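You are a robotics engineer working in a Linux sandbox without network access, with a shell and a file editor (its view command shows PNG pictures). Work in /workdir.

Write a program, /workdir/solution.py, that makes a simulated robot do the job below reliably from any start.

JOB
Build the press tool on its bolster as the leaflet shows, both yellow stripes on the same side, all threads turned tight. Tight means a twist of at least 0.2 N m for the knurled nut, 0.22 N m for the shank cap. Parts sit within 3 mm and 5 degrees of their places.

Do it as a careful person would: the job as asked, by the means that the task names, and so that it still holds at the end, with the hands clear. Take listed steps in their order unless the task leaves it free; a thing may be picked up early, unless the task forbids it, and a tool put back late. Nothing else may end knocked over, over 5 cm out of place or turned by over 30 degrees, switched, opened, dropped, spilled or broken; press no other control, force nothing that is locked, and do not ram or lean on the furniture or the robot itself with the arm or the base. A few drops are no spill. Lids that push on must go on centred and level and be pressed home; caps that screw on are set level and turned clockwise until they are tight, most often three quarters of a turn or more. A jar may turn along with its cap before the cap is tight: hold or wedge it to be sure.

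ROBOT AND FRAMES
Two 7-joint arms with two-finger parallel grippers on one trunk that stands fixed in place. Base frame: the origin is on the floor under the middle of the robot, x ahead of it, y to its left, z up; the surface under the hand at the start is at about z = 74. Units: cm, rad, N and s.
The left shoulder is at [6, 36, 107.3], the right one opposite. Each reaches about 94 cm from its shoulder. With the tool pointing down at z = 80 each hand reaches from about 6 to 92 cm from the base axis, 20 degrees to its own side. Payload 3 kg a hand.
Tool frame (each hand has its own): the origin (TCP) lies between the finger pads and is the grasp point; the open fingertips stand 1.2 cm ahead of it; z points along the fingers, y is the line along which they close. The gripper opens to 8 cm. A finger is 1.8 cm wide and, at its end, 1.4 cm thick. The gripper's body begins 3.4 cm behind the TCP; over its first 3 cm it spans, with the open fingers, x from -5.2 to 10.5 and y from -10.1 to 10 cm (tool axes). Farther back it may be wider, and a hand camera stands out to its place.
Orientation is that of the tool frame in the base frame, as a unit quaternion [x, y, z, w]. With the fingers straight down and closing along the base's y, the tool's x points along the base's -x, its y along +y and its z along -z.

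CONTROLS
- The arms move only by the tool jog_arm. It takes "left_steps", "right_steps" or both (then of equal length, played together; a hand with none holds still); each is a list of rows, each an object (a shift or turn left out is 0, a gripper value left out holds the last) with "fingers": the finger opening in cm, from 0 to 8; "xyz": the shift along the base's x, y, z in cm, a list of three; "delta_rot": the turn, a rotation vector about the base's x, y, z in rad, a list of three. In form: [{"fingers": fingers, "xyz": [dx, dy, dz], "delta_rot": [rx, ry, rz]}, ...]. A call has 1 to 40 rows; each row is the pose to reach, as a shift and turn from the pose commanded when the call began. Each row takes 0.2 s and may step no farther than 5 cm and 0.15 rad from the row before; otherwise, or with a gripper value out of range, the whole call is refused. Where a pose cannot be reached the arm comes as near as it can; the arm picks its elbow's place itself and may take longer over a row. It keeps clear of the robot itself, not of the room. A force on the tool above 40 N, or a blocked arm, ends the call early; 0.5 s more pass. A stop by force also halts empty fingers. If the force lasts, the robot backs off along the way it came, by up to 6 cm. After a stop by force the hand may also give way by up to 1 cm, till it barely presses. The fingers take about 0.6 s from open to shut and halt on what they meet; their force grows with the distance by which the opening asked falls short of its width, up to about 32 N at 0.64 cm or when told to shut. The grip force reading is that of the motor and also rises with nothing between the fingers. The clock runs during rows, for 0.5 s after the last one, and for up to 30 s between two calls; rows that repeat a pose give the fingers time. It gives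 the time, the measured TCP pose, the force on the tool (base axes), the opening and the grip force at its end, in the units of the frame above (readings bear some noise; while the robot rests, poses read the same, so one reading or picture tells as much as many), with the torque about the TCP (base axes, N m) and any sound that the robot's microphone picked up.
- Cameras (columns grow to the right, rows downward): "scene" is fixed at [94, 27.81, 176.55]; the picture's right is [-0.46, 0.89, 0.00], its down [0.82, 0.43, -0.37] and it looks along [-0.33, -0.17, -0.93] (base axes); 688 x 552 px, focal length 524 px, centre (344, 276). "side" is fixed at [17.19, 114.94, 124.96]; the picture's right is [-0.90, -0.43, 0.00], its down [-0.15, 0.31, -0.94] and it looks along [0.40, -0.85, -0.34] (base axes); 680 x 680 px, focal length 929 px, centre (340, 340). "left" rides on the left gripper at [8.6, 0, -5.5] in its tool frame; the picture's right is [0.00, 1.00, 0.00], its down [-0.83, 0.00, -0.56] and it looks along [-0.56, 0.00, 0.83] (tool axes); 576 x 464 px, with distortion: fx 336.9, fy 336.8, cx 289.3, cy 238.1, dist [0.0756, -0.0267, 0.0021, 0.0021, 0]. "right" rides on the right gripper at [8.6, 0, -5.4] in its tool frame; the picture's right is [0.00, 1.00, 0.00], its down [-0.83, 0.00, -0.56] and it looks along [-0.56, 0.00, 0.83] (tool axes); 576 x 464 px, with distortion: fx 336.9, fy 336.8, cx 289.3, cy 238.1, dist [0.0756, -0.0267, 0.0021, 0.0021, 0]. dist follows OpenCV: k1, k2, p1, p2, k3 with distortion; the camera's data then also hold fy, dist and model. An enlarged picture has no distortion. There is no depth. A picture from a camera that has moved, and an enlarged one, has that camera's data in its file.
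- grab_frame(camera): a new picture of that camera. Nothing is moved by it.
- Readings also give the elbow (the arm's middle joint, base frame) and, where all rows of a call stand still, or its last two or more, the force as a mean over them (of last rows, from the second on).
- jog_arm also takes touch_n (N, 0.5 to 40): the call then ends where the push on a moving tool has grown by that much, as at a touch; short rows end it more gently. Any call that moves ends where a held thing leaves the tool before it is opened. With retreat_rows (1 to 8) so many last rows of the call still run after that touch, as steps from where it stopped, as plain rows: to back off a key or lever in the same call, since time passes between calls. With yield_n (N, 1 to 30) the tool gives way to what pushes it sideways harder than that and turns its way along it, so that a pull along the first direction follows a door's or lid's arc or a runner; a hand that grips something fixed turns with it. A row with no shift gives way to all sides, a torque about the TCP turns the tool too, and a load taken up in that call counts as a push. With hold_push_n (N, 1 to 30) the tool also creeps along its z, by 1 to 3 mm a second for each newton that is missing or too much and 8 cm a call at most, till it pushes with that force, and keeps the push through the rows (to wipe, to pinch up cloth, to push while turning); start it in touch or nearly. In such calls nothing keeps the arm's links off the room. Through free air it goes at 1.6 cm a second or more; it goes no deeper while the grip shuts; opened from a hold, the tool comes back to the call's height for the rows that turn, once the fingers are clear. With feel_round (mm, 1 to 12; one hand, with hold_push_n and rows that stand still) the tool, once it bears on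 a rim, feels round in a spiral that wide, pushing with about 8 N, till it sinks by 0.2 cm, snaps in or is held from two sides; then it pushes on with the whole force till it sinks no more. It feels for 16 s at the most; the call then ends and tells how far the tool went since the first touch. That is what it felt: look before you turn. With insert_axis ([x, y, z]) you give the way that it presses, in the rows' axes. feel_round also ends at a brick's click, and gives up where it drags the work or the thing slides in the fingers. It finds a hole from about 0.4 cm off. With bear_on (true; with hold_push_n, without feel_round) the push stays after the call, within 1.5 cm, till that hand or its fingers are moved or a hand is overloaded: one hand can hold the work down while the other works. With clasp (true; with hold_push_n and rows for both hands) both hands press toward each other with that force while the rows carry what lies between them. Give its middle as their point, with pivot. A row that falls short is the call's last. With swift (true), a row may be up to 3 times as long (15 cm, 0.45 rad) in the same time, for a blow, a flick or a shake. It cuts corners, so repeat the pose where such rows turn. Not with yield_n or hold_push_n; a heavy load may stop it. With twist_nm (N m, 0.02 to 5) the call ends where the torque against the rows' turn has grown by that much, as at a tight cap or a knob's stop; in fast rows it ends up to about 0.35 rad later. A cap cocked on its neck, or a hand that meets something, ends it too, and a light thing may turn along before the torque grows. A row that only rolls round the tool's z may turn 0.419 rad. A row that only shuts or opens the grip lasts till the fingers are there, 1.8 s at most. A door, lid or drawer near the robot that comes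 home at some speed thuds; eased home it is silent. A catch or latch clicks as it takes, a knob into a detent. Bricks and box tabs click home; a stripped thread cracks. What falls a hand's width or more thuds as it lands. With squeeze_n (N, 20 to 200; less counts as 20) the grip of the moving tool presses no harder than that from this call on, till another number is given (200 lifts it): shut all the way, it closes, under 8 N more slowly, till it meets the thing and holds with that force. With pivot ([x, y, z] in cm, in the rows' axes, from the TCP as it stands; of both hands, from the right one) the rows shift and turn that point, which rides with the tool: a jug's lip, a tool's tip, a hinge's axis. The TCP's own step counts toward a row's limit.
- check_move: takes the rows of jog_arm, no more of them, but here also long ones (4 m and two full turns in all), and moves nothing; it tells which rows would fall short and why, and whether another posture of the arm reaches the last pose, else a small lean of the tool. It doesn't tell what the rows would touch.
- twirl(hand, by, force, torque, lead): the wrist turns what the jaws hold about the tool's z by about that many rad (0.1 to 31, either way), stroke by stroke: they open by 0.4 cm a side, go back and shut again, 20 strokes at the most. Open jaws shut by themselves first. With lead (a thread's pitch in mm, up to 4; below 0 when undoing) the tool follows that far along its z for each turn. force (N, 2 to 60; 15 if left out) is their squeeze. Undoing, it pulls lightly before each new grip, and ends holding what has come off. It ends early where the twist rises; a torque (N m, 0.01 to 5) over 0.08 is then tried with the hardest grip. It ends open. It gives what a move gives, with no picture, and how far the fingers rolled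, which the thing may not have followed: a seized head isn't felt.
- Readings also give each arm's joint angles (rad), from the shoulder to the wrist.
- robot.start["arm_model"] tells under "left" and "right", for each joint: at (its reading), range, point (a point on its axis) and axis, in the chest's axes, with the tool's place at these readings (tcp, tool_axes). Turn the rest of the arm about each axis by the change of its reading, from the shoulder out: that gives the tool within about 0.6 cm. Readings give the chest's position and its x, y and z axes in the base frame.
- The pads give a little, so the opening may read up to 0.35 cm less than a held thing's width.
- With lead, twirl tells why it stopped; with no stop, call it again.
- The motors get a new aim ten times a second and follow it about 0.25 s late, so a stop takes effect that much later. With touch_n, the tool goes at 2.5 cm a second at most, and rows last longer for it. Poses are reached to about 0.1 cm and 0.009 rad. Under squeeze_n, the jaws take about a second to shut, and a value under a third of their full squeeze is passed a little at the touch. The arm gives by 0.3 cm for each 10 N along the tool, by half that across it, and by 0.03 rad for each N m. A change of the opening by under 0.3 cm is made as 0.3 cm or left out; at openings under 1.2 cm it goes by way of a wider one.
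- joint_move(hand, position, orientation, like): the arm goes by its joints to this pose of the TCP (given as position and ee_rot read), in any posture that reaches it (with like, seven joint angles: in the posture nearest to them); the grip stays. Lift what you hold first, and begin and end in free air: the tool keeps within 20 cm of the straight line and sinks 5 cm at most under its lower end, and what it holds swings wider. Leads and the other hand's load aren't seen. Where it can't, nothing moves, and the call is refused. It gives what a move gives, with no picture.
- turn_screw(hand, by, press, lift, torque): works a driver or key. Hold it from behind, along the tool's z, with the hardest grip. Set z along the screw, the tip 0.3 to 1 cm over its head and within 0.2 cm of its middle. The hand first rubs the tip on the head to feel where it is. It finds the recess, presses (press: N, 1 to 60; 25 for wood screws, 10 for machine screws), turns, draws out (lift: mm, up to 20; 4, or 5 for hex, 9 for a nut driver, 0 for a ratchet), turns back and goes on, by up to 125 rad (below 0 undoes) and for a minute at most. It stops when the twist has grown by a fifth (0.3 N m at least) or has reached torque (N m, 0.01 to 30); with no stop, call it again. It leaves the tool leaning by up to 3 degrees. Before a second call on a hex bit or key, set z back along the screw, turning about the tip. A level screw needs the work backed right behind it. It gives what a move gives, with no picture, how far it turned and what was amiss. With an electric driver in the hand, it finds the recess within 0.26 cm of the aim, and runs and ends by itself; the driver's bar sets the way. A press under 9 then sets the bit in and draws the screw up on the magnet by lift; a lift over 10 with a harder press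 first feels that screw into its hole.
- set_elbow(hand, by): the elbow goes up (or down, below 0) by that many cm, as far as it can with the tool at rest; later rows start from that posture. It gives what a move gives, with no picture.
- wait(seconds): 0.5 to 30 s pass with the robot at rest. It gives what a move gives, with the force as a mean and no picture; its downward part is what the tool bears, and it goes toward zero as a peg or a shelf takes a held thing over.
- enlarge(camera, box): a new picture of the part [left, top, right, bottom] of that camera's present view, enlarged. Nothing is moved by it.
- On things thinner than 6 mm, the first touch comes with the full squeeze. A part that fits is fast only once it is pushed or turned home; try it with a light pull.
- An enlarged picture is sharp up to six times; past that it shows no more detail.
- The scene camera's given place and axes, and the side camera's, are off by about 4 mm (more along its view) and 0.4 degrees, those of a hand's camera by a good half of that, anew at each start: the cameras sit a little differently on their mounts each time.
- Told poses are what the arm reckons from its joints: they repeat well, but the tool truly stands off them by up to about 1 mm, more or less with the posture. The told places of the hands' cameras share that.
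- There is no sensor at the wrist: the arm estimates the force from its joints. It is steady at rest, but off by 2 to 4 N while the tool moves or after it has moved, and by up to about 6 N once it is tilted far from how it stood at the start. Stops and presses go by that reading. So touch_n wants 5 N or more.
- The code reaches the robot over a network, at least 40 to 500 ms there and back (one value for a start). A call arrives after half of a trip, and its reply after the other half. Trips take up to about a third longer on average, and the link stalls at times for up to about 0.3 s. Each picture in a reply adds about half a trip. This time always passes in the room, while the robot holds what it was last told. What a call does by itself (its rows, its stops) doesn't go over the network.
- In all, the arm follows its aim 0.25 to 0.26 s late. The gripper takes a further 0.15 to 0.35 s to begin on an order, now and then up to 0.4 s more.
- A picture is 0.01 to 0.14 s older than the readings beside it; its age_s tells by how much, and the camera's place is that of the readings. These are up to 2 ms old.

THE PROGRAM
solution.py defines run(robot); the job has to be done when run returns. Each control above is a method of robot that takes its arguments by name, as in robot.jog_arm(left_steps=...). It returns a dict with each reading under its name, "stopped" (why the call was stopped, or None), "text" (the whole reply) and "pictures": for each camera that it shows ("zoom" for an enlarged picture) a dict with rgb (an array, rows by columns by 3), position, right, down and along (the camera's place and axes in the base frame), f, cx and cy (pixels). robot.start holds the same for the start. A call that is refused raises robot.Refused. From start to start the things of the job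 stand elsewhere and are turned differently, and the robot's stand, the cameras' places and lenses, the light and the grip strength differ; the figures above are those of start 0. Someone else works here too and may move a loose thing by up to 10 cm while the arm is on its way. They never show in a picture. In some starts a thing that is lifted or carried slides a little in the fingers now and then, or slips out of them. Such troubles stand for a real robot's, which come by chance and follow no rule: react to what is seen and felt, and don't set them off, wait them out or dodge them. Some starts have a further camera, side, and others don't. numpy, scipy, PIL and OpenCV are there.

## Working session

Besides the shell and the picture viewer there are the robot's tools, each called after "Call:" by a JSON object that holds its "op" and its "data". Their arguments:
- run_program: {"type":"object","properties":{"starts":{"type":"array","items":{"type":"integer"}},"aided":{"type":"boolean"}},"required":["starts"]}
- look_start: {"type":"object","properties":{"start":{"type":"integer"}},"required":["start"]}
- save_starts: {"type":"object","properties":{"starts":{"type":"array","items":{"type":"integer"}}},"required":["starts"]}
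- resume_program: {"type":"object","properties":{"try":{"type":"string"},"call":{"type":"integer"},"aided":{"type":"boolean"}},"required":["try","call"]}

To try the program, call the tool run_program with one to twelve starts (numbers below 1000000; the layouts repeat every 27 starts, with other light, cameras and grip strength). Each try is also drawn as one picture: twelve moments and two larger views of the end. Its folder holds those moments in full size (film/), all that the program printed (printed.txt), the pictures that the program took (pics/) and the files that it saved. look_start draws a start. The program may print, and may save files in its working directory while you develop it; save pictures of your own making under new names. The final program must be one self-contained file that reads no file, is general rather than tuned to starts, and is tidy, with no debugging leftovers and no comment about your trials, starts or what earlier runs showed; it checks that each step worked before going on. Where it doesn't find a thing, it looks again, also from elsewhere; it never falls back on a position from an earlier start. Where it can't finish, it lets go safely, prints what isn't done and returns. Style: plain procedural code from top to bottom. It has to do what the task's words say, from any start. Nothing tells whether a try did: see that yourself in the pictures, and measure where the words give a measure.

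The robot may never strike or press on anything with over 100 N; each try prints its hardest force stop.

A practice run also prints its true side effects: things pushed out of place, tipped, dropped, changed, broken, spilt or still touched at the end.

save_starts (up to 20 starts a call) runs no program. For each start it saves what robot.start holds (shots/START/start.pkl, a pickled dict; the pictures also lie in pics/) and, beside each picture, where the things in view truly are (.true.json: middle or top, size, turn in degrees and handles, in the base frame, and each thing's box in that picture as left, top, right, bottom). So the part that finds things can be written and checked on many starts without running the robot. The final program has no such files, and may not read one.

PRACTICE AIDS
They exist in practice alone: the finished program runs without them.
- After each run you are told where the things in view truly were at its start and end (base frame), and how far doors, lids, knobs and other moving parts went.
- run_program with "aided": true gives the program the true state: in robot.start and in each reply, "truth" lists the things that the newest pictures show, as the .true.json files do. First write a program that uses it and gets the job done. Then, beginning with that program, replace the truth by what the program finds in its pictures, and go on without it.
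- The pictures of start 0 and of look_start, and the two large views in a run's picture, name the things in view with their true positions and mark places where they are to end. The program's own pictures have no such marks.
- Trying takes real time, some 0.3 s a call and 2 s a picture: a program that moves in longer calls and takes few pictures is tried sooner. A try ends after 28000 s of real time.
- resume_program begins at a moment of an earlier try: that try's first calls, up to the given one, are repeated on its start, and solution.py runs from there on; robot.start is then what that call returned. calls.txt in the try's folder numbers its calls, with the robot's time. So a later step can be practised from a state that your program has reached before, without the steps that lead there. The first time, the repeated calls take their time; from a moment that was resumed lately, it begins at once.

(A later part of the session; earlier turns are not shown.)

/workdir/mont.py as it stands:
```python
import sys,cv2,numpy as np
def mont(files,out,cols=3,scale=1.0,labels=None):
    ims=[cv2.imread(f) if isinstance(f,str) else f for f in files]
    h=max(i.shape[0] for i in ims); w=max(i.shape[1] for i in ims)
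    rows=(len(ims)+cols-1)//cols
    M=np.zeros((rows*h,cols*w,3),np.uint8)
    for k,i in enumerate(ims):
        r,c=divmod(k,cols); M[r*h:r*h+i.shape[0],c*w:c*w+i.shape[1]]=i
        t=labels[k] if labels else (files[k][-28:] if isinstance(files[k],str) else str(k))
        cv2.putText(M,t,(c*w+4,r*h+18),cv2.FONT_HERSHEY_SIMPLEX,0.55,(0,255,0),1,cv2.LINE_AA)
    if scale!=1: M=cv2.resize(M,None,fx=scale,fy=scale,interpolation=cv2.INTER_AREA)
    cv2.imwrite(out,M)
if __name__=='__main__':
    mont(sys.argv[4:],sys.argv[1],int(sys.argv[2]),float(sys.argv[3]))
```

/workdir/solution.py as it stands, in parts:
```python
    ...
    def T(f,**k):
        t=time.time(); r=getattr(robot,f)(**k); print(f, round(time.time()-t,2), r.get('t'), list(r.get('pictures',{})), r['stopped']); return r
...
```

Call:
{"op": "run_program", "data": {"starts": [0]}}

```text
start 0: the program ran to its end; ended at 26 s after 14 calls; force stops 0; side effects: none; picture: runs/004_start0/film.png
truly, at the start (base frame, cm): die set bolster middle [70.3, 4.3, 77.5], turned -100.0 degrees; guide pillar middle [84.1, 39.9, 80.5], turned -105.0 degrees; dowel pin middle [81.8, 31.4, 77.1], turned -105.0 degrees; strip guide middle [59.2, 17.1, 74.4], turned -11.0 degrees; urethane spring middle [65.8, -33.4, 76.5], turned -115.0 degrees; guide pillar middle [82.9, 35.6, 80.5], turned -105.0 degrees; dowel pin middle [80.9, 27.9, 77.1], turned -105.0 degrees; strip guide middle [92.1, 34.4, 74.4], turned 4.0 degrees; urethane spring middle [65.3, -25.6, 76.5], turned -47.0 degrees; die plate middle [65.8, 29.1, 74.7], turned 111.0 degrees; stripper plate middle [63.8, -13.6, 74.5], turned 100.0 degrees; punch plate middle [80.2, -15.3, 75.4], turned 32.0 degrees; small die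 button middle [69.5, 42.0, 74.7], turned -115.0 degrees; thin punch middle [80.0, 24.4, 78.7], turned -105.0 degrees; large die button middle [56.1, 9.2, 74.7], turned -163.0 degrees; thick punch middle [79.0, 20.6, 78.7], turned -105.0 degrees
truly, at the end (base frame, cm): die set bolster middle [70.3, 4.3, 77.5], turned -100.0 degrees; guide pillar middle [84.1, 39.9, 80.5], turned -105.0 degrees; dowel pin middle [81.8, 31.4, 77.1], turned -105.0 degrees; strip guide middle [59.2, 17.1, 74.4], turned -11.0 degrees; urethane spring middle [65.8, -33.4, 76.5], turned -115.0 degrees; guide pillar middle [82.9, 35.6, 80.5], turned -105.0 degrees; dowel pin middle [80.9, 27.9, 77.1], turned -105.0 degrees; strip guide middle [92.1, 34.4, 74.4], turned 4.0 degrees; urethane spring middle [65.3, -25.6, 76.5], turned -47.0 degrees; die plate middle [65.8, 29.1, 74.7], turned 111.0 degrees; stripper plate middle [63.8, -13.6, 74.5], turned 100.0 degrees; punch plate middle [80.2, -15.3, 75.4], turned 32.0 degrees; small die button middle [69.5, 42.0, 74.7], turned -115.0 degrees; thin punch middle [80.0, 24.4, 78.7], turned -105.0 degrees; large die button middle [56.1, 9.2, 74.7], turned -163.0 degrees; thick punch middle [79.0, 20.6, 78.7], turned -105.0 degrees
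34.48, 139.11]
right_position: [57.67, -20.59, 99.01]
right_ee_rot: [0.0, 1.0, 0.0, 0.0]
right_contact_force: [0.0, 0.0, -0.2]
right_mean force: [-0.07, 0.0, -0.01]
right_ft_torque: [-0.01, 0.0, 0.0]
right_gripper_width: 7.99
right_grasp_force: 0.0
right_joint angles: [0.195, 0.072, 0.096, 2.203, -0.009, 0.867, 0.295]
right_elbow: [16.1, -33.18, 138.21]
chest position: [-0.0, 0.0, 107.3]
chest axes: [[1.0, 0.0, 0.0], [0.0, 1.0, 0.0], [0.0, 0.0, 1.0]]
grab_frame 0.64 None ['left'] None
taken dict_keys(['stopped', 'text', 'taken', 'pictures'])
enlarge 0.48 None ['zoom'] None
2.93 times; it has an f, cx and cy of its own {'position': array([ 48.97,  25.75, 109.47]), 'right': array([-0.0013,  1.    , -0.    ]), 'down': array([0.8267, 0.001 , 0.5626]), 'along': array([ 5.626e-01,  7.000e-04, -8.267e-01]), 'f': 986.4, 'cx': 544.6, 'cy': 485.7, 'age_s': 0.038, 'rgb': (461, 576, 3)}
enlarge 0.45 None ['zoom'] None
1.02 times; it has an f, cx and cy of its own {'position': array([ 48.97,  25.75, 109.47]), 'right': array([-0.0013,  1.    , -0.    ]), 'down': array([0.8267, 0.001 , 0.5626]), 'along': array([ 5.626e-01,  7.000e-04, -8.267e-01]), 'f': 343.9, 'cx': 290.5, 'cy': 237.0, 'age_s': 0.045, 'rgb': (461, 576, 3)}
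check_move 0.31 None [] None
left hand would fall short: row 1 (row 1: the arm is stretched; short by 8.2 cm and 0.0 rad; no clear posture reaches the last pose from here) dict_keys(['stopped', 'text', 'left hand would fall short', 'pictures'])
check_move 0.11 None [] None
every row is in reach
check_move 0.11 None [] None
every row is in reach
enlarge 0.68 None ['zoom'] None
jog_arm 0.76 20.2 [] None
enlarge 0.61 None ['zoom'] None
jog_arm 2.46 25.8 [] None
t: 25.8
left_position: [57.57, 25.81, 104.18]
left_ee_rot: [0.846, -0.534, 0.0, -0.001]
left_contact_force: [0.0, -0.4, 1.7]
left_ft_torque: [0.0, -0.11, -0.07]
left_gripper_width: 7.99
left_grasp_force: 0.0
left_joint angles: [-1.464, -0.84, 1.414, 2.124, 0.86, 1.314, 1.606]
left_elbow: [11.71, 12.59, 129.29]
right_position: [57.67, -20.59, 99.01]
right_ee_rot: [0.0, 1.0, 0.0, 0.0]
right_contact_force: [2.5, -0.6, -1.7]
right_ft_torque: [0.2, 0.2, 0.08]
right_gripper_width: 7.99
right_grasp_force: 0.0
right_joint angles: [0.195, 0.072, 0.096, 2.203, -0.009, 0.867, 0.295]
right_elbow: [16.1, -33.18, 138.21]
left joints allow a turn about the tool's z of: [5.76, -0.524]
chest position: [-0.0, 0.0, 107.3]
chest axes: [[1.0, 0.0, 0.0], [0.0, 1.0, 0.0], [0.0, 0.0, 1.0]]
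enlarge 0.73 None ['zoom'] None
```

```bash
cd /workdir; head -c 2500 runs/004_start0/printed.txt; ls runs/004_start0/pics; cat runs/004_start0/calls.txt | cut -c1-200; python3 mont.py v/a.png 3 1 $(ls runs/004_start0/pics/*zoom.png | tail -3)
```

```text
/workdir/runs/004_start0 ['.link', 'solution.py', 'printed.txt', 'pics'] True 2
['Refused', 'start']
jog_arm 1.09 2.6 [] None
t: 2.6
left_position: [57.64, 25.79, 102.25]
left_ee_rot: [0.0, 1.0, 0.0, 0.0]
left_contact_force: [0.8, -0.1, 1.1]
left_ft_torque: [-0.01, 0.01, 0.04]
left_gripper_width: 7.99
left_grasp_force: 0.1
left_joint angles: [0.141, -0.009, 0.054, 2.211, 0.0, 0.939, 0.195]
left_elbow: [13.81, 34.41, 139.02]
right_position: [57.67, -20.59, 99.01]
right_ee_rot: [0.0, 1.0, 0.0, 0.0]
right_contact_force: [-0.1, -0.1, 0.2]
right_ft_torque: [0.0, -0.01, 0.0]
right_gripper_width: 7.99
right_grasp_force: 0.0
right_joint angles: [0.195, 0.072, 0.096, 2.203, -0.009, 0.867, 0.295]
right_elbow: [16.1, -33.18, 138.21]
left joints allow a turn about the tool's z of: [3.84, -1.745]
chest position: [-0.0, 0.0, 107.3]
chest axes: [[1.0, 0.0, 0.0], [0.0, 1.0, 0.0], [0.0, 0.0, 1.0]]
jog_arm 3.25 11.4 [] None
wait 2.26 17.1 [] None
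t: 17.1
left_position: [57.63, 25.78, 104.17]
left_ee_rot: [0.0, 1.0, 0.0, 0.0]
left_contact_force: [0.5, -0.5, 0.0]
left_mean force: [0.46, -0.47, 0.04]
left_ft_torque: [-0.05, -0.01, -0.17]
left_gripper_width: 7.99
left_grasp_force: 0.0
left_joint angles: [0.141, -0.031, 0.054, 2.187, 0.002, 0.988, 0.194]
left_elbow: [13.11, 34.48, 139.11]
right_position: [57.67, -20.59, 99.01]
right_ee_rot: [0.0, 1.0, 0.0, 0.0]
right_contact_force: [0.0, 0.0, -0.2]
right_mean force: [-0.07, 0.0, -0.01]
right_ft_torque: [-0.01, 0.0, 0.0]
right_gripper_width: 7.99
right_grasp_force: 0.0
right_joint angles: [0.195, 0.072, 0.096, 2.203, -0.009, 0.867, 0.295]
right_elbow: [16.1, -33.18, 138.21]
chest position: [-0.0, 0.0, 107.3]
chest axes: [[1.0, 0.0, 0.0], [0.0, 1.0, 0.0], [0.0, 0.0, 1.0]]
grab_frame 0.64 None ['left'] None
taken dict_keys(['stopped', 'text', 'taken', 'pictures'])
enlarge 0.48 None ['zoom'] None
2.93 times; it has an f, cx and cy of its own {'position': array([ 48.97,  25.75, 109.47]), 'right': array([-0.0013,  1.    , -0.    ]), 'down': array([0.8267, 0.001 , 0.5626]), 'along': array([ 5.626e-01,  7.000e-04, -8.267e-01]), 'f': 986.4, 'cx': 544.6, 'cy': 485.7, 'age_s': 0.038, 'rgb': (461, 576, 3)}
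enlarge 0.45 None ['zoom'] None
1.02 times; it has an f, cx and cy of its own {'position': array([ 48.97,  25.75, 109.47]), 'right': array([-0.0013,  1.    , -0.    ]), 'down': array([0.8267, 0.001 , 0.5626]), 'along': array([ 5.626e-01,  7.000e-04, -8.267e-01]), 'f': 343.9, 'cx': 290.5, 'cy': 237.0, 'age_s': 0.045, 'rgb': (461, 576, 3)}
000_left.json
000_left.png
000_right.json
000_right.png
000_scene.json
000_scene.png
000_side.json
000_side.png
006_left.json
006_left.png
007_zoom.json
007_zoom.png
008_zoom.json
008_zoom.png
012_zoom.json
012_zoom.png
014_zoom.json
014_zoom.png
017_zoom.json
017_zoom.png
1 2.6 s jog_arm
2 11.4 s jog_arm
3 17.1 s wait
4 17.2 s grab_frame
5 17.5 s enlarge
6 17.7 s enlarge
7 18.0 s check_move
8 18.1 s check_move
9 18.3 s check_move
10 18.4 s enlarge
11 20.2 s jog_arm
12 20.4 s enlarge
13 25.8 s jog_arm
14 25.9 s enlarge
```

View /workdir/v/a.png

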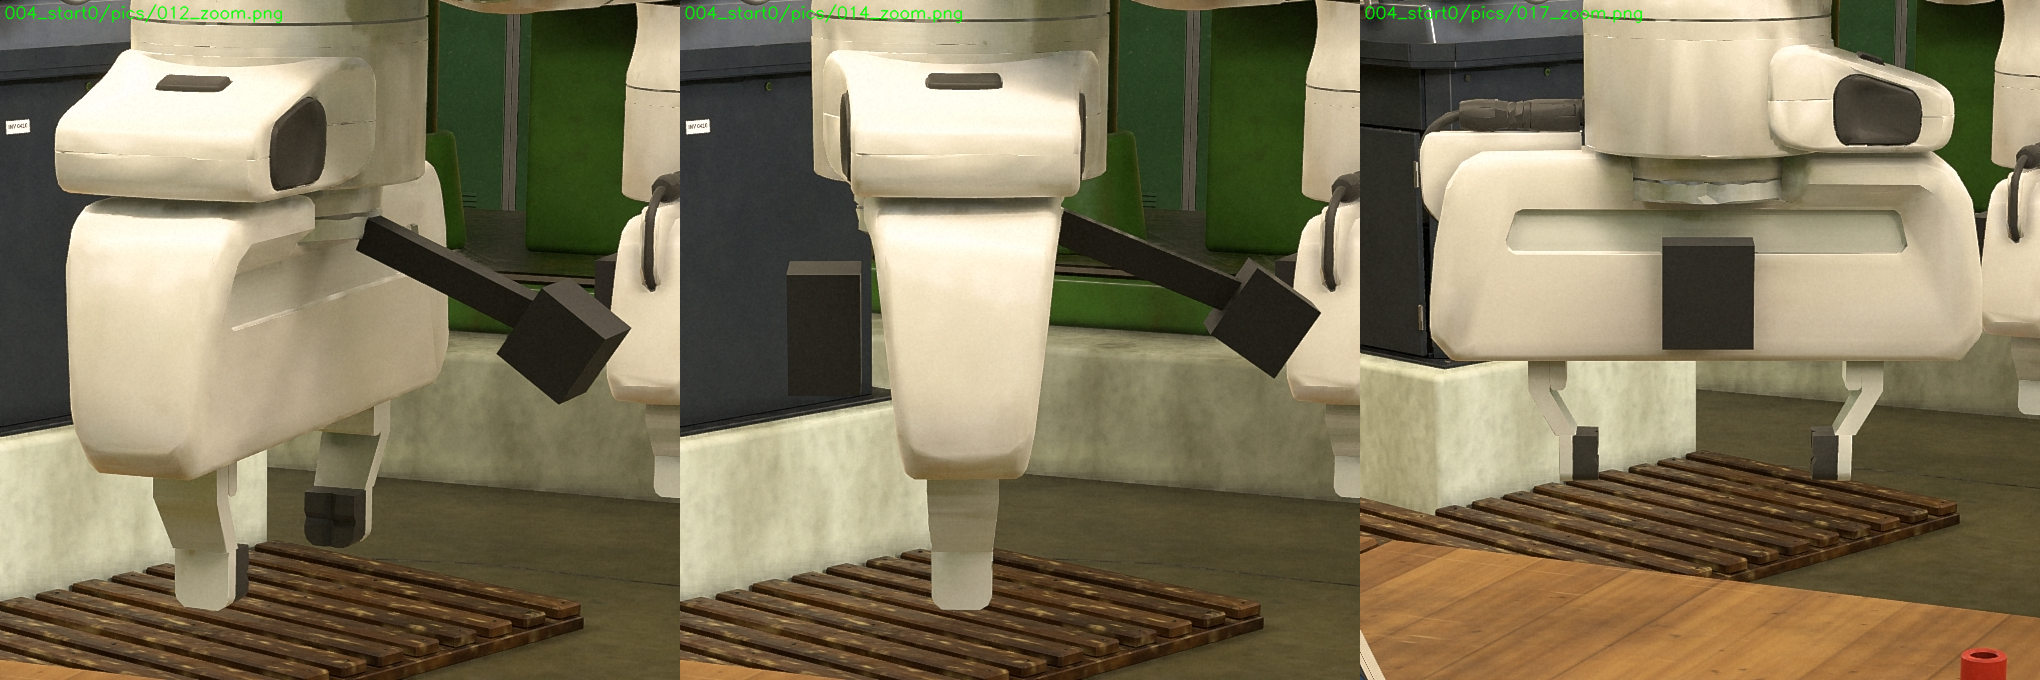

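Call:
{"op": "save_starts", "data": {"starts": [27,28,45,54]}}

```text
shots/27: start.pkl, pics/000_scene.true.json, pics/000_right.true.json, pics/000_left.true.json, pics/000_side.true.json
shots/28: start.pkl, pics/000_scene.true.json, pics/000_right.true.json, pics/000_left.true.json, pics/000_side.true.json
shots/45: start.pkl, pics/000_scene.true.json, pics/000_right.true.json, pics/000_left.true.json, pics/000_side.true.json
shots/54: start.pkl, pics/000_scene.true.json, pics/000_right.true.json, pics/000_left.true.json, pics/000_side.true.json
```

```bash
cd /workdir; python3 - <<'E'
import pickle,json,numpy as np,os
from scipy.spatial.transform import Rotation as Rot
np.set_printoptions(precision=3,suppress=True,linewidth=200)
A={'left':[],'right':[]}
for s in list(range(20))+[27,28,45,54]:
    d=pickle.load(open(f'/workdir/shots/{s}/start.pkl','rb'))
    o=[]
    for h in A:
        p=d['pictures'][h]; R=Rot.from_quat(d[h+'_ee_rot']).as_matrix()
        t=R.T@(p['position']-np.array(d[h+'_position']))
        A[h].append(np.r_[t,R.T@p['along'],R.T@p['right']]); o+= [t,(R.T@p['along'])[:2],p['f'],p['rgb'].shape[:2]]
    if s in (0,1,2,3,6,18,27,28,45,54):
        b=[t for t in json.load(open(f'/workdir/shots/{s}/pics/000_scene.true.json'))['things'] if 'bolster' in t['name']]
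        print(s,*o,d['left_ee_rot'],d['pictures']['scene']['f'],d['pictures']['scene']['rgb'].shape,d['pictures']['scene']['position'],b and b[0]['centre'],b and b[0]['yaw'],list(d['pictures']))
for h in A: print(h,np.mean(A[h],0),np.std(A[h],0))
E
python3 -c "import cv2,scipy,numpy,sys;print(cv2.__version__,scipy.__version__,numpy.__version__,sys.version)"; pip list 2>/dev/null | head -40
```

```text
0 [ 8.64 -0.04 -5.29] [-0.563  0.001] 336.9 (464, 576) [ 8.57 -0.05 -5.4 ] [-0.563  0.001] 336.9 (464, 576) [0.0, 1.0, 0.0, 0.0] 524.0 (552, 688, 3) [ 94.    27.81 176.55] [70.3, 4.3, 77.5] -100.0 ['scene', 'right', 'left', 'side']
1 [ 8.621 -0.007 -5.293] [-0.564 -0.002] 336.9 (464, 576) [ 8.57  -0.023 -5.4  ] [-0.563 -0.001] 336.9 (464, 576) [0.001, 1.0, 0.001, -0.001] 632.8 (552, 688, 3) [ 37.83 -20.79 178.98] [71.2, -4.8, 77.5] -93.0 ['scene', 'right', 'left', 'side']
2 [ 8.62 -0.01 -5.32] [-0.561 -0.   ] 336.9 (464, 576) [ 8.601 -0.033 -5.423] [-0.562 -0.   ] 336.9 (464, 576) [0.0, 1.0, 0.0, 0.0] 715.2 (552, 688, 3) [ 58.47  18.93 221.71] [54.3, 0.5, 77.5] 122.0 ['scene', 'right', 'left', 'side']
3 [ 8.65  -0.047 -5.26 ] [-0.562  0.002] 336.9 (464, 576) [ 8.59 -0.01 -5.39] [-0.562  0.001] 336.9 (464, 576) [0.001, 1.0, 0.0, 0.0] 597.0 (552, 688, 3) [ 87.41   1.45 197.39] [77.5, -4.9, 77.5] 3.0 ['scene', 'right', 'left', 'side']
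6 [ 8.63  -0.031 -5.31 ] [-0.563  0.001] 336.9 (464, 576) [ 8.56 -0.02 -5.39] [-0.564  0.001] 336.9 (464, 576) [0.0, 1.0, -0.001, 0.0] 665.0 (552, 688, 3) [ 51.05  15.46 192.  ] [67.9, 19.0, 77.5] -91.0 ['scene', 'right', 'left', 'side']
18 [ 8.64  0.   -5.29] [-0.562  0.001] 336.9 (464, 576) [ 8.59 -0.06 -5.4 ] [-0.562  0.   ] 336.9 (464, 576) [0.0, 1.0, 0.0, 0.0] 601.5 (552, 688, 3) [ 51.61   2.91 179.82] [79.7, 10.1, 77.5] -91.0 ['scene', 'right', 'left', 'side']
27 [ 8.64  -0.033 -5.297] [-0.562 -0.   ] 336.9 (464, 576) [ 8.56 -0.02 -5.4 ] [-0.562  0.   ] 336.9 (464, 576) [-0.001, 1.0, 0.0, 0.001] 621.9 (552, 688, 3) [ 31.5   36.07 185.97] [70.3, 4.3, 77.5] -100.0 ['scene', 'right', 'left', 'side']
28 [ 8.629 -0.013 -5.307] [-0.562  0.001] 336.9 (464, 576) [ 8.561 -0.033 -5.383] [-0.563  0.001] 336.9 (464, 576) [-0.001, 1.0, 0.0, 0.001] 601.0 (552, 688, 3) [ 45.15 -14.34 181.18] [71.2, -4.8, 77.5] -93.0 ['scene', 'right', 'left', 'side']
45 [ 8.619 -0.047 -5.295] [-0.561  0.002] 336.9 (464, 576) [ 8.57 -0.02 -5.4 ] [-0.562  0.002] 336.9 (464, 576) [0.001, 1.0, 0.0, 0.002] 698.2 (552, 688, 3) [ 48.75 -15.81 176.48] [79.7, 10.1, 77.5] -91.0 ['scene', 'right', 'left', 'side']
54 [ 8.609 -0.01  -5.297] [-0.562  0.001] 336.9 (464, 576) [ 8.641 -0.017 -5.393] [-0.562  0.001] 336.9 (464, 576) [0.0, 1.0, 0.0, 0.001] 585.0 (552, 688, 3) [ 35.86  34.73 188.14] [70.3, 4.3, 77.5] -100.0 ['scene', 'right', 'left', 'side']
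left [ 8.633 -0.021 -5.293 -0.562  0.     0.827 -0.     1.    -0.   ] [0.013 0.013 0.015 0.001 0.001 0.001 0.001 0.    0.001]
right [ 8.576 -0.028 -5.401 -0.563  0.     0.827 -0.     1.    -0.   ] [0.021 0.017 0.017 0.001 0.001 0.    0.001 0.    0.001]
4.12.0 1.16.1 2.3.5 3.13.15 (main, Aug  5 2026, 12:25:43) [GCC 15.3.0]
```

```bash
cd /workdir
cat > ex.py <<'E'
"""experiment helpers"""
import numpy as np, time, pickle
from scipy.spatial.transform import Rotation as Rot
np.set_printoptions(precision=3,suppress=True,linewidth=200)
R0=np.diag([-1.,1,-1])
def Rz(a): return Rot.from_rotvec([0,0,a]).as_matrix()
def Ry(a): return Rot.from_rotvec([0,a,0]).as_matrix()
def tool(yaw,tilt=0): return Rz(yaw)@R0@Ry(tilt)
S={}
def init(robot):
    S['robot']=robot; S['r']=dict(robot.start); S['shots']=[]
def call(f,**k):
    r=getattr(S['robot'],f)(**k)
    if 'left_position' in r: S['r']=r
    if 'truth' in r: S['truth']=r['truth']
    return r
def pose(h):
    r=S['r']; return np.array(r[h+'_position']),Rot.from_quat(r[h+'_ee_rot']).as_matrix()
def rep(h,tag=''):
    r=S['r']; print(tag,'t',r['t'],'p',r[h+'_position'],'F',r[h+'_contact_force'],'T',r[h+'_ft_torque'],'w',r[h+'_gripper_width'],r[h+'_grasp_force'],'stop',r['stopped'],r.get('sound',''))
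def goto(h,p=None,R=None,fingers=None,step=4.0,rstep=0.14,**k):
    p0,Ra=pose(h)
    d=np.zeros(3) if p is None else np.array(p,float)-p0
    w=np.zeros(3) if R is None else Rot.from_matrix(R@Ra.T).as_rotvec()
    n=int(max(1,np.ceil(np.linalg.norm(d)/step),np.ceil(np.linalg.norm(w)/rstep)))
    rows=[{'xyz':list(d*i/n),'delta_rot':list(w*i/n)} for i in range(1,n+1)]
    if fingers is not None:
        for r in rows: r['fingers']=fingers
    return call('jog_arm',**{h+'_steps':rows},**k)
def grip(h,w,n=1,**k): return call('jog_arm',**{h+'_steps':[{'fingers':w}]*n},**k)
MOUNT={'left':np.array([8.63,-0.02,-5.29]),'right':np.array([8.58,-0.03,-5.40])}
CAM=np.array([[0,1,0],[-0.8268,0,-0.5625],[-0.5625,0,0.8268]])
def zoom(h,P,rad,tag='',cam=None):
    p,R=pose(h); c=CAM@(R.T@(np.array(P)-p)-MOUNT[h])
    u,v=289.3+336.9*c[0]/c[2],238.1+336.8*c[1]/c[2]; r=max(336.9*rad/c[2],38.6); a=r*576/464
    u=np.clip(u,a,576-a); v=np.clip(v,r,464-r)
    z=call('enlarge',camera=h,box=[int(max(0,u-a)),int(max(0,v-r)),int(min(576,u+a)),int(min(464,v+r))])['pictures']['zoom']
    S['shots'].append(dict(pic=z,tag=tag,hand=h,p=p,R=R,q=S['r'][h+'_joint angles'],w=S['r'][h+'_gripper_width'],P=np.array(P)))
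    return z
def save(): pickle.dump(S['shots'],open('shots.pkl','wb'))
def truth(name,k=0,src=None):
    t=[t for t in (src or S['robot'].start['truth']) if t['name']==name][k]
    return np.array([t['centre'][0],t['centre'][1],t['foot_top_z'][0]]),np.radians(t['yaw'])
E
cat > solution.py <<'E'
import sys; sys.path.insert(0,'/workdir')
from ex import *
def run(robot):
    init(robot)
    B,by=truth('die set bolster')
    goto('right',[50,-45,105])
    def views(h,P,name,rad,hgt,yaws):
        for y in yaws:
            goto(h,[P[0],P[1],hgt],tool(y)); print(name,y,S['r'][h+'_joint angles'])
            zoom(h,P,rad,name)
            if name=='bolster':
                for dx in (-6.5,0,6.5): zoom(h,B+Rz(by)@[dx,0,3.5],3.8,name)
    views('left',B+[0,0,2],'bolster',8.5,88,[0,1.2,0,-1.5,-3.0,-1.5,0])
    goto('left',[66,20,95],tool(0))
    for n,r in (('die plate',4.5),('strip guide',3.2),('large die button',2),('small die button',1.7)):
        P,_=truth(n); views('left',P+[0,0,.7],n,r,83,[0,-1.5,0])
    goto('left',[70,35,96],tool(0))
    for y in (0,-1.3):
        goto('left',[78,31,93],tool(y))
        for n,k in (('guide pillar',0),('guide pillar',1),('dowel pin',0),('dowel pin',1),('thin punch',0),('thick punch',0)):
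            P,_=truth(n,k); zoom('left',P+[0,0,5],6,n)
        zoom('left',[81.5,30,77],13,'rack')
    goto('left',[50,45,105],tool(0))
    for n,r in (('stripper plate',4.5),('punch plate',8),('urethane spring',3.5)):
        P,_=truth(n); 
        goto('right',[P[0],P[1],90]); views('right',P+[0,0,1.5],n,r,85,[0,1.5,0])
        if n=='punch plate': zoom('right',P+[0,0,2],3,n)
    for n,P,r in (('nut',[55.3,-6.9,75],2),('cap',[57.5,1.8,76],3.5)):
        goto('right',[P[0],P[1],90]); views('right',np.array(P),n,r+.5,85,[0,1.5,0])
    for w in (8,5,2,0):
        grip('right',w); p,R=pose('right')
        for s in (-1,1): zoom('right',p+R@[0,s*(w/2+.5),0],1.5,'finger')
    save()
E
```

```text
(no output)
```

Call:
{"op": "run_program", "data": {"starts": [0], "aided": true}}

```text
start 0: the program ran to its end; ended at 128 s after 127 calls; force stops 0; side effects: none; picture: runs/006_start0/film.png
truly, at the start (base frame, cm): die set bolster middle [70.3, 4.3, 77.5], turned -100.0 degrees; guide pillar middle [84.1, 39.9, 80.5], turned -105.0 degrees; dowel pin middle [81.8, 31.4, 77.1], turned -105.0 degrees; strip guide middle [59.2, 17.1, 74.4], turned -11.0 degrees; urethane spring middle [65.8, -33.4, 76.5], turned -115.0 degrees; guide pillar middle [82.9, 35.6, 80.5], turned -105.0 degrees; dowel pin middle [80.9, 27.9, 77.1], turned -105.0 degrees; strip guide middle [92.1, 34.4, 74.4], turned 4.0 degrees; urethane spring middle [65.3, -25.6, 76.5], turned -47.0 degrees; die plate middle [65.8, 29.1, 74.7], turned 111.0 degrees; stripper plate middle [63.8, -13.6, 74.5], turned 100.0 degrees; punch plate middle [80.2, -15.3, 75.4], turned 32.0 degrees; small die button middle [69.5, 42.0, 74.7], turned -115.0 degrees; thin punch middle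 [80.0, 24.4, 78.7], turned -105.0 degrees; large die button middle [56.1, 9.2, 74.7], turned -163.0 degrees; thick punch middle [79.0, 20.6, 78.7], turned -105.0 degrees
truly, at the end (base frame, cm): die set bolster middle [70.3, 4.3, 77.5], turned -100.0 degrees; guide pillar middle [84.1, 39.9, 80.5], turned -105.0 degrees; dowel pin middle [81.8, 31.4, 77.1], turned -105.0 degrees; strip guide middle [59.2, 17.1, 74.4], turned -11.0 degrees; urethane spring middle [65.8, -33.4, 76.5], turned -115.0 degrees; guide pillar middle [82.9, 35.6, 80.5], turned -105.0 degrees; dowel pin middle [80.9, 27.9, 77.1], turned -105.0 degrees; strip guide middle [92.1, 34.4, 74.4], turned 4.0 degrees; urethane spring middle [65.3, -25.6, 76.5], turned -47.0 degrees; die plate middle [65.8, 29.1, 74.7], turned 111.0 degrees; stripper plate middle [63.8, -13.6, 74.5], turned 100.0 degrees; punch plate middle [80.2, -15.3, 75.4], turned 32.0 degrees; small die button middle [69.5, 42.0, 74.7], turned -115.0 degrees; thin punch middle [80.0, 24.4, 78.7], turned -105.0 degrees; large die button middle [56.1, 9.2, 74.7], turned -163.0 degrees; thick punch middle [79.0, 20.6, 78.7], turned -105.0 degrees
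bolster 0 [0.365, 0.74, 0.119, 1.48, -0.101, 0.932, 0.515]
bolster 1.2 [0.534, 0.735, -0.098, 1.485, 0.087, 0.923, 1.609]
bolster 0 [0.372, 0.735, 0.11, 1.487, -0.101, 0.92, 0.513]
bolster -1.5 [0.164, 0.777, 0.377, 1.47, -0.314, 0.962, -0.878]
bolster -3.0 [-0.012, 0.843, 0.62, 1.464, -0.539, 1.004, -2.26]
bolster -1.5 [0.175, 0.77, 0.36, 1.484, -0.3, 0.941, -0.871]
bolster 0 [0.365, 0.737, 0.119, 1.482, -0.094, 0.93, 0.508]
die plate 0 [0.07, 0.518, 0.045, 2.019, -0.049, 0.602, 0.15]
die plate -1.5 [-0.213, 0.55, 0.328, 2.007, -0.29, 0.635, -1.196]
die plate 0 [0.077, 0.518, 0.038, 2.023, -0.044, 0.593, 0.155]
strip guide 0 [0.264, 0.438, 0.075, 2.166, -0.066, 0.541, 0.391]
strip guide -1.5 [-0.023, 0.469, 0.353, 2.15, -0.3, 0.574, -0.96]
strip guide 0 [0.269, 0.438, 0.07, 2.168, -0.066, 0.532, 0.396]
large die button 0 [0.389, 0.449, 0.098, 2.15, -0.08, 0.546, 0.543]
large die button -1.5 [0.11, 0.478, 0.37, 2.142, -0.323, 0.571, -0.791]
large die button 0 [0.389, 0.447, 0.098, 2.155, -0.07, 0.539, 0.543]
small die button 0 [-0.101, 0.604, 0.007, 1.868, -0.009, 0.67, -0.091]
small die button -1.5 [-0.367, 0.625, 0.288, 1.866, -0.269, 0.688, -1.422]
small die button 0 [-0.101, 0.6, 0.005, 1.873, -0.002, 0.667, -0.091]
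stripper plate 0 [0.281, 0.52, 0.091, 1.951, -0.072, 0.674, 0.415]
stripper plate 1.5 [0.021, 0.557, 0.363, 1.939, -0.298, 0.702, -0.937]
stripper plate 0 [0.286, 0.52, 0.086, 1.951, -0.066, 0.668, 0.417]
punch plate 0 [0.237, 0.977, 0.058, 1.127, -0.063, 1.031, 0.3]
punch plate 1.5 [0.087, 1.012, 0.302, 1.103, -0.29, 1.065, -1.108]
punch plate 0 [0.239, 0.991, 0.051, 1.101, -0.049, 1.054, 0.298]
urethane spring 0 [0.019, 0.469, 0.023, 2.035, -0.014, 0.639, 0.054]
urethane spring 1.5 [-0.244, 0.492, 0.291, 2.03, -0.23, 0.653, -1.306]
urethane spring 0 [0.023, 0.468, 0.019, 2.044, -0.012, 0.627, 0.056]
nut 0 [0.403, 0.415, 0.129, 2.135, -0.094, 0.599, 0.599]
nut 1.5 [0.134, 0.45, 0.393, 2.126, -0.291, 0.621, -0.771]
nut 0 [0.407, 0.414, 0.124, 2.143, -0.087, 0.585, 0.6]
cap 0 [0.504, 0.569, 0.134, 1.874, -0.112, 0.702, 0.707]
cap 1.5 [0.255, 0.613, 0.405, 1.857, -0.351, 0.742, -0.649]
cap 0 [0.51, 0.569, 0.131, 1.871, -0.105, 0.707, 0.7]
```

```bash
cd /workdir; python3 - <<'E'
import pickle,cv2
from mont import mont
sh=pickle.load(open('runs/006_start0/shots.pkl','rb'))
print([(i,s['tag']) for i,s in enumerate(sh)])
def m(ix,out,c=4,sc=0.85): mont([sh[i]['pic']['rgb'][:,:,::-1] for i in ix],out,c,sc,[f"{i} {sh[i]['tag']}" for i in ix])
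m([0,1,2,12,28,31,34,37,40,43,45,46],'v/a.png')
m([54,57,60,61,64,67,70,71,74,75,76,77],'v/b.png')
E
```

```text
[(0, 'bolster'), (1, 'bolster'), (2, 'bolster'), (3, 'bolster'), (4, 'bolster'), (5, 'bolster'), (6, 'bolster'), (7, 'bolster'), (8, 'bolster'), (9, 'bolster'), (10, 'bolster'), (11, 'bolster'), (12, 'bolster'), (13, 'bolster'), (14, 'bolster'), (15, 'bolster'), (16, 'bolster'), (17, 'bolster'), (18, 'bolster'), (19, 'bolster'), (20, 'bolster'), (21, 'bolster'), (22, 'bolster'), (23, 'bolster'), (24, 'bolster'), (25, 'bolster'), (26, 'bolster'), (27, 'bolster'), (28, 'die plate'), (29, 'die plate'), (30, 'die plate'), (31, 'strip guide'), (32, 'strip guide'), (33, 'strip guide'), (34, 'large die button'), (35, 'large die button'), (36, 'large die button'), (37, 'small die button'), (38, 'small die button'), (39, 'small die button'), (40, 'guide pillar'), (41, 'guide pillar'), (42, 'dowel pin'), (43, 'dowel pin'), (44, 'thin punch'), (45, 'thick punch'), (46, 'rack'), (47, 'guide pillar'), (48, 'guide pillar'), (49, 'dowel pin'), (50, 'dowel pin'), (51, 'thin punch'), (52, 'thick punch'), (53, 'rack'), (54, 'stripper plate'), (55, 'stripper plate'), (56, 'stripper plate'), (57, 'punch plate'), (58, 'punch plate'), (59, 'punch plate'), (60, 'punch plate'), (61, 'urethane spring'), (62, 'urethane spring'), (63, 'urethane spring'), (64, 'nut'), (65, 'nut'), (66, 'nut'), (67, 'cap'), (68, 'cap'), (69, 'cap'), (70, 'finger'), (71, 'finger'), (72, 'finger'), (73, 'finger'), (74, 'finger'), (75, 'finger'), (76, 'finger'), (77, 'finger')]
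```

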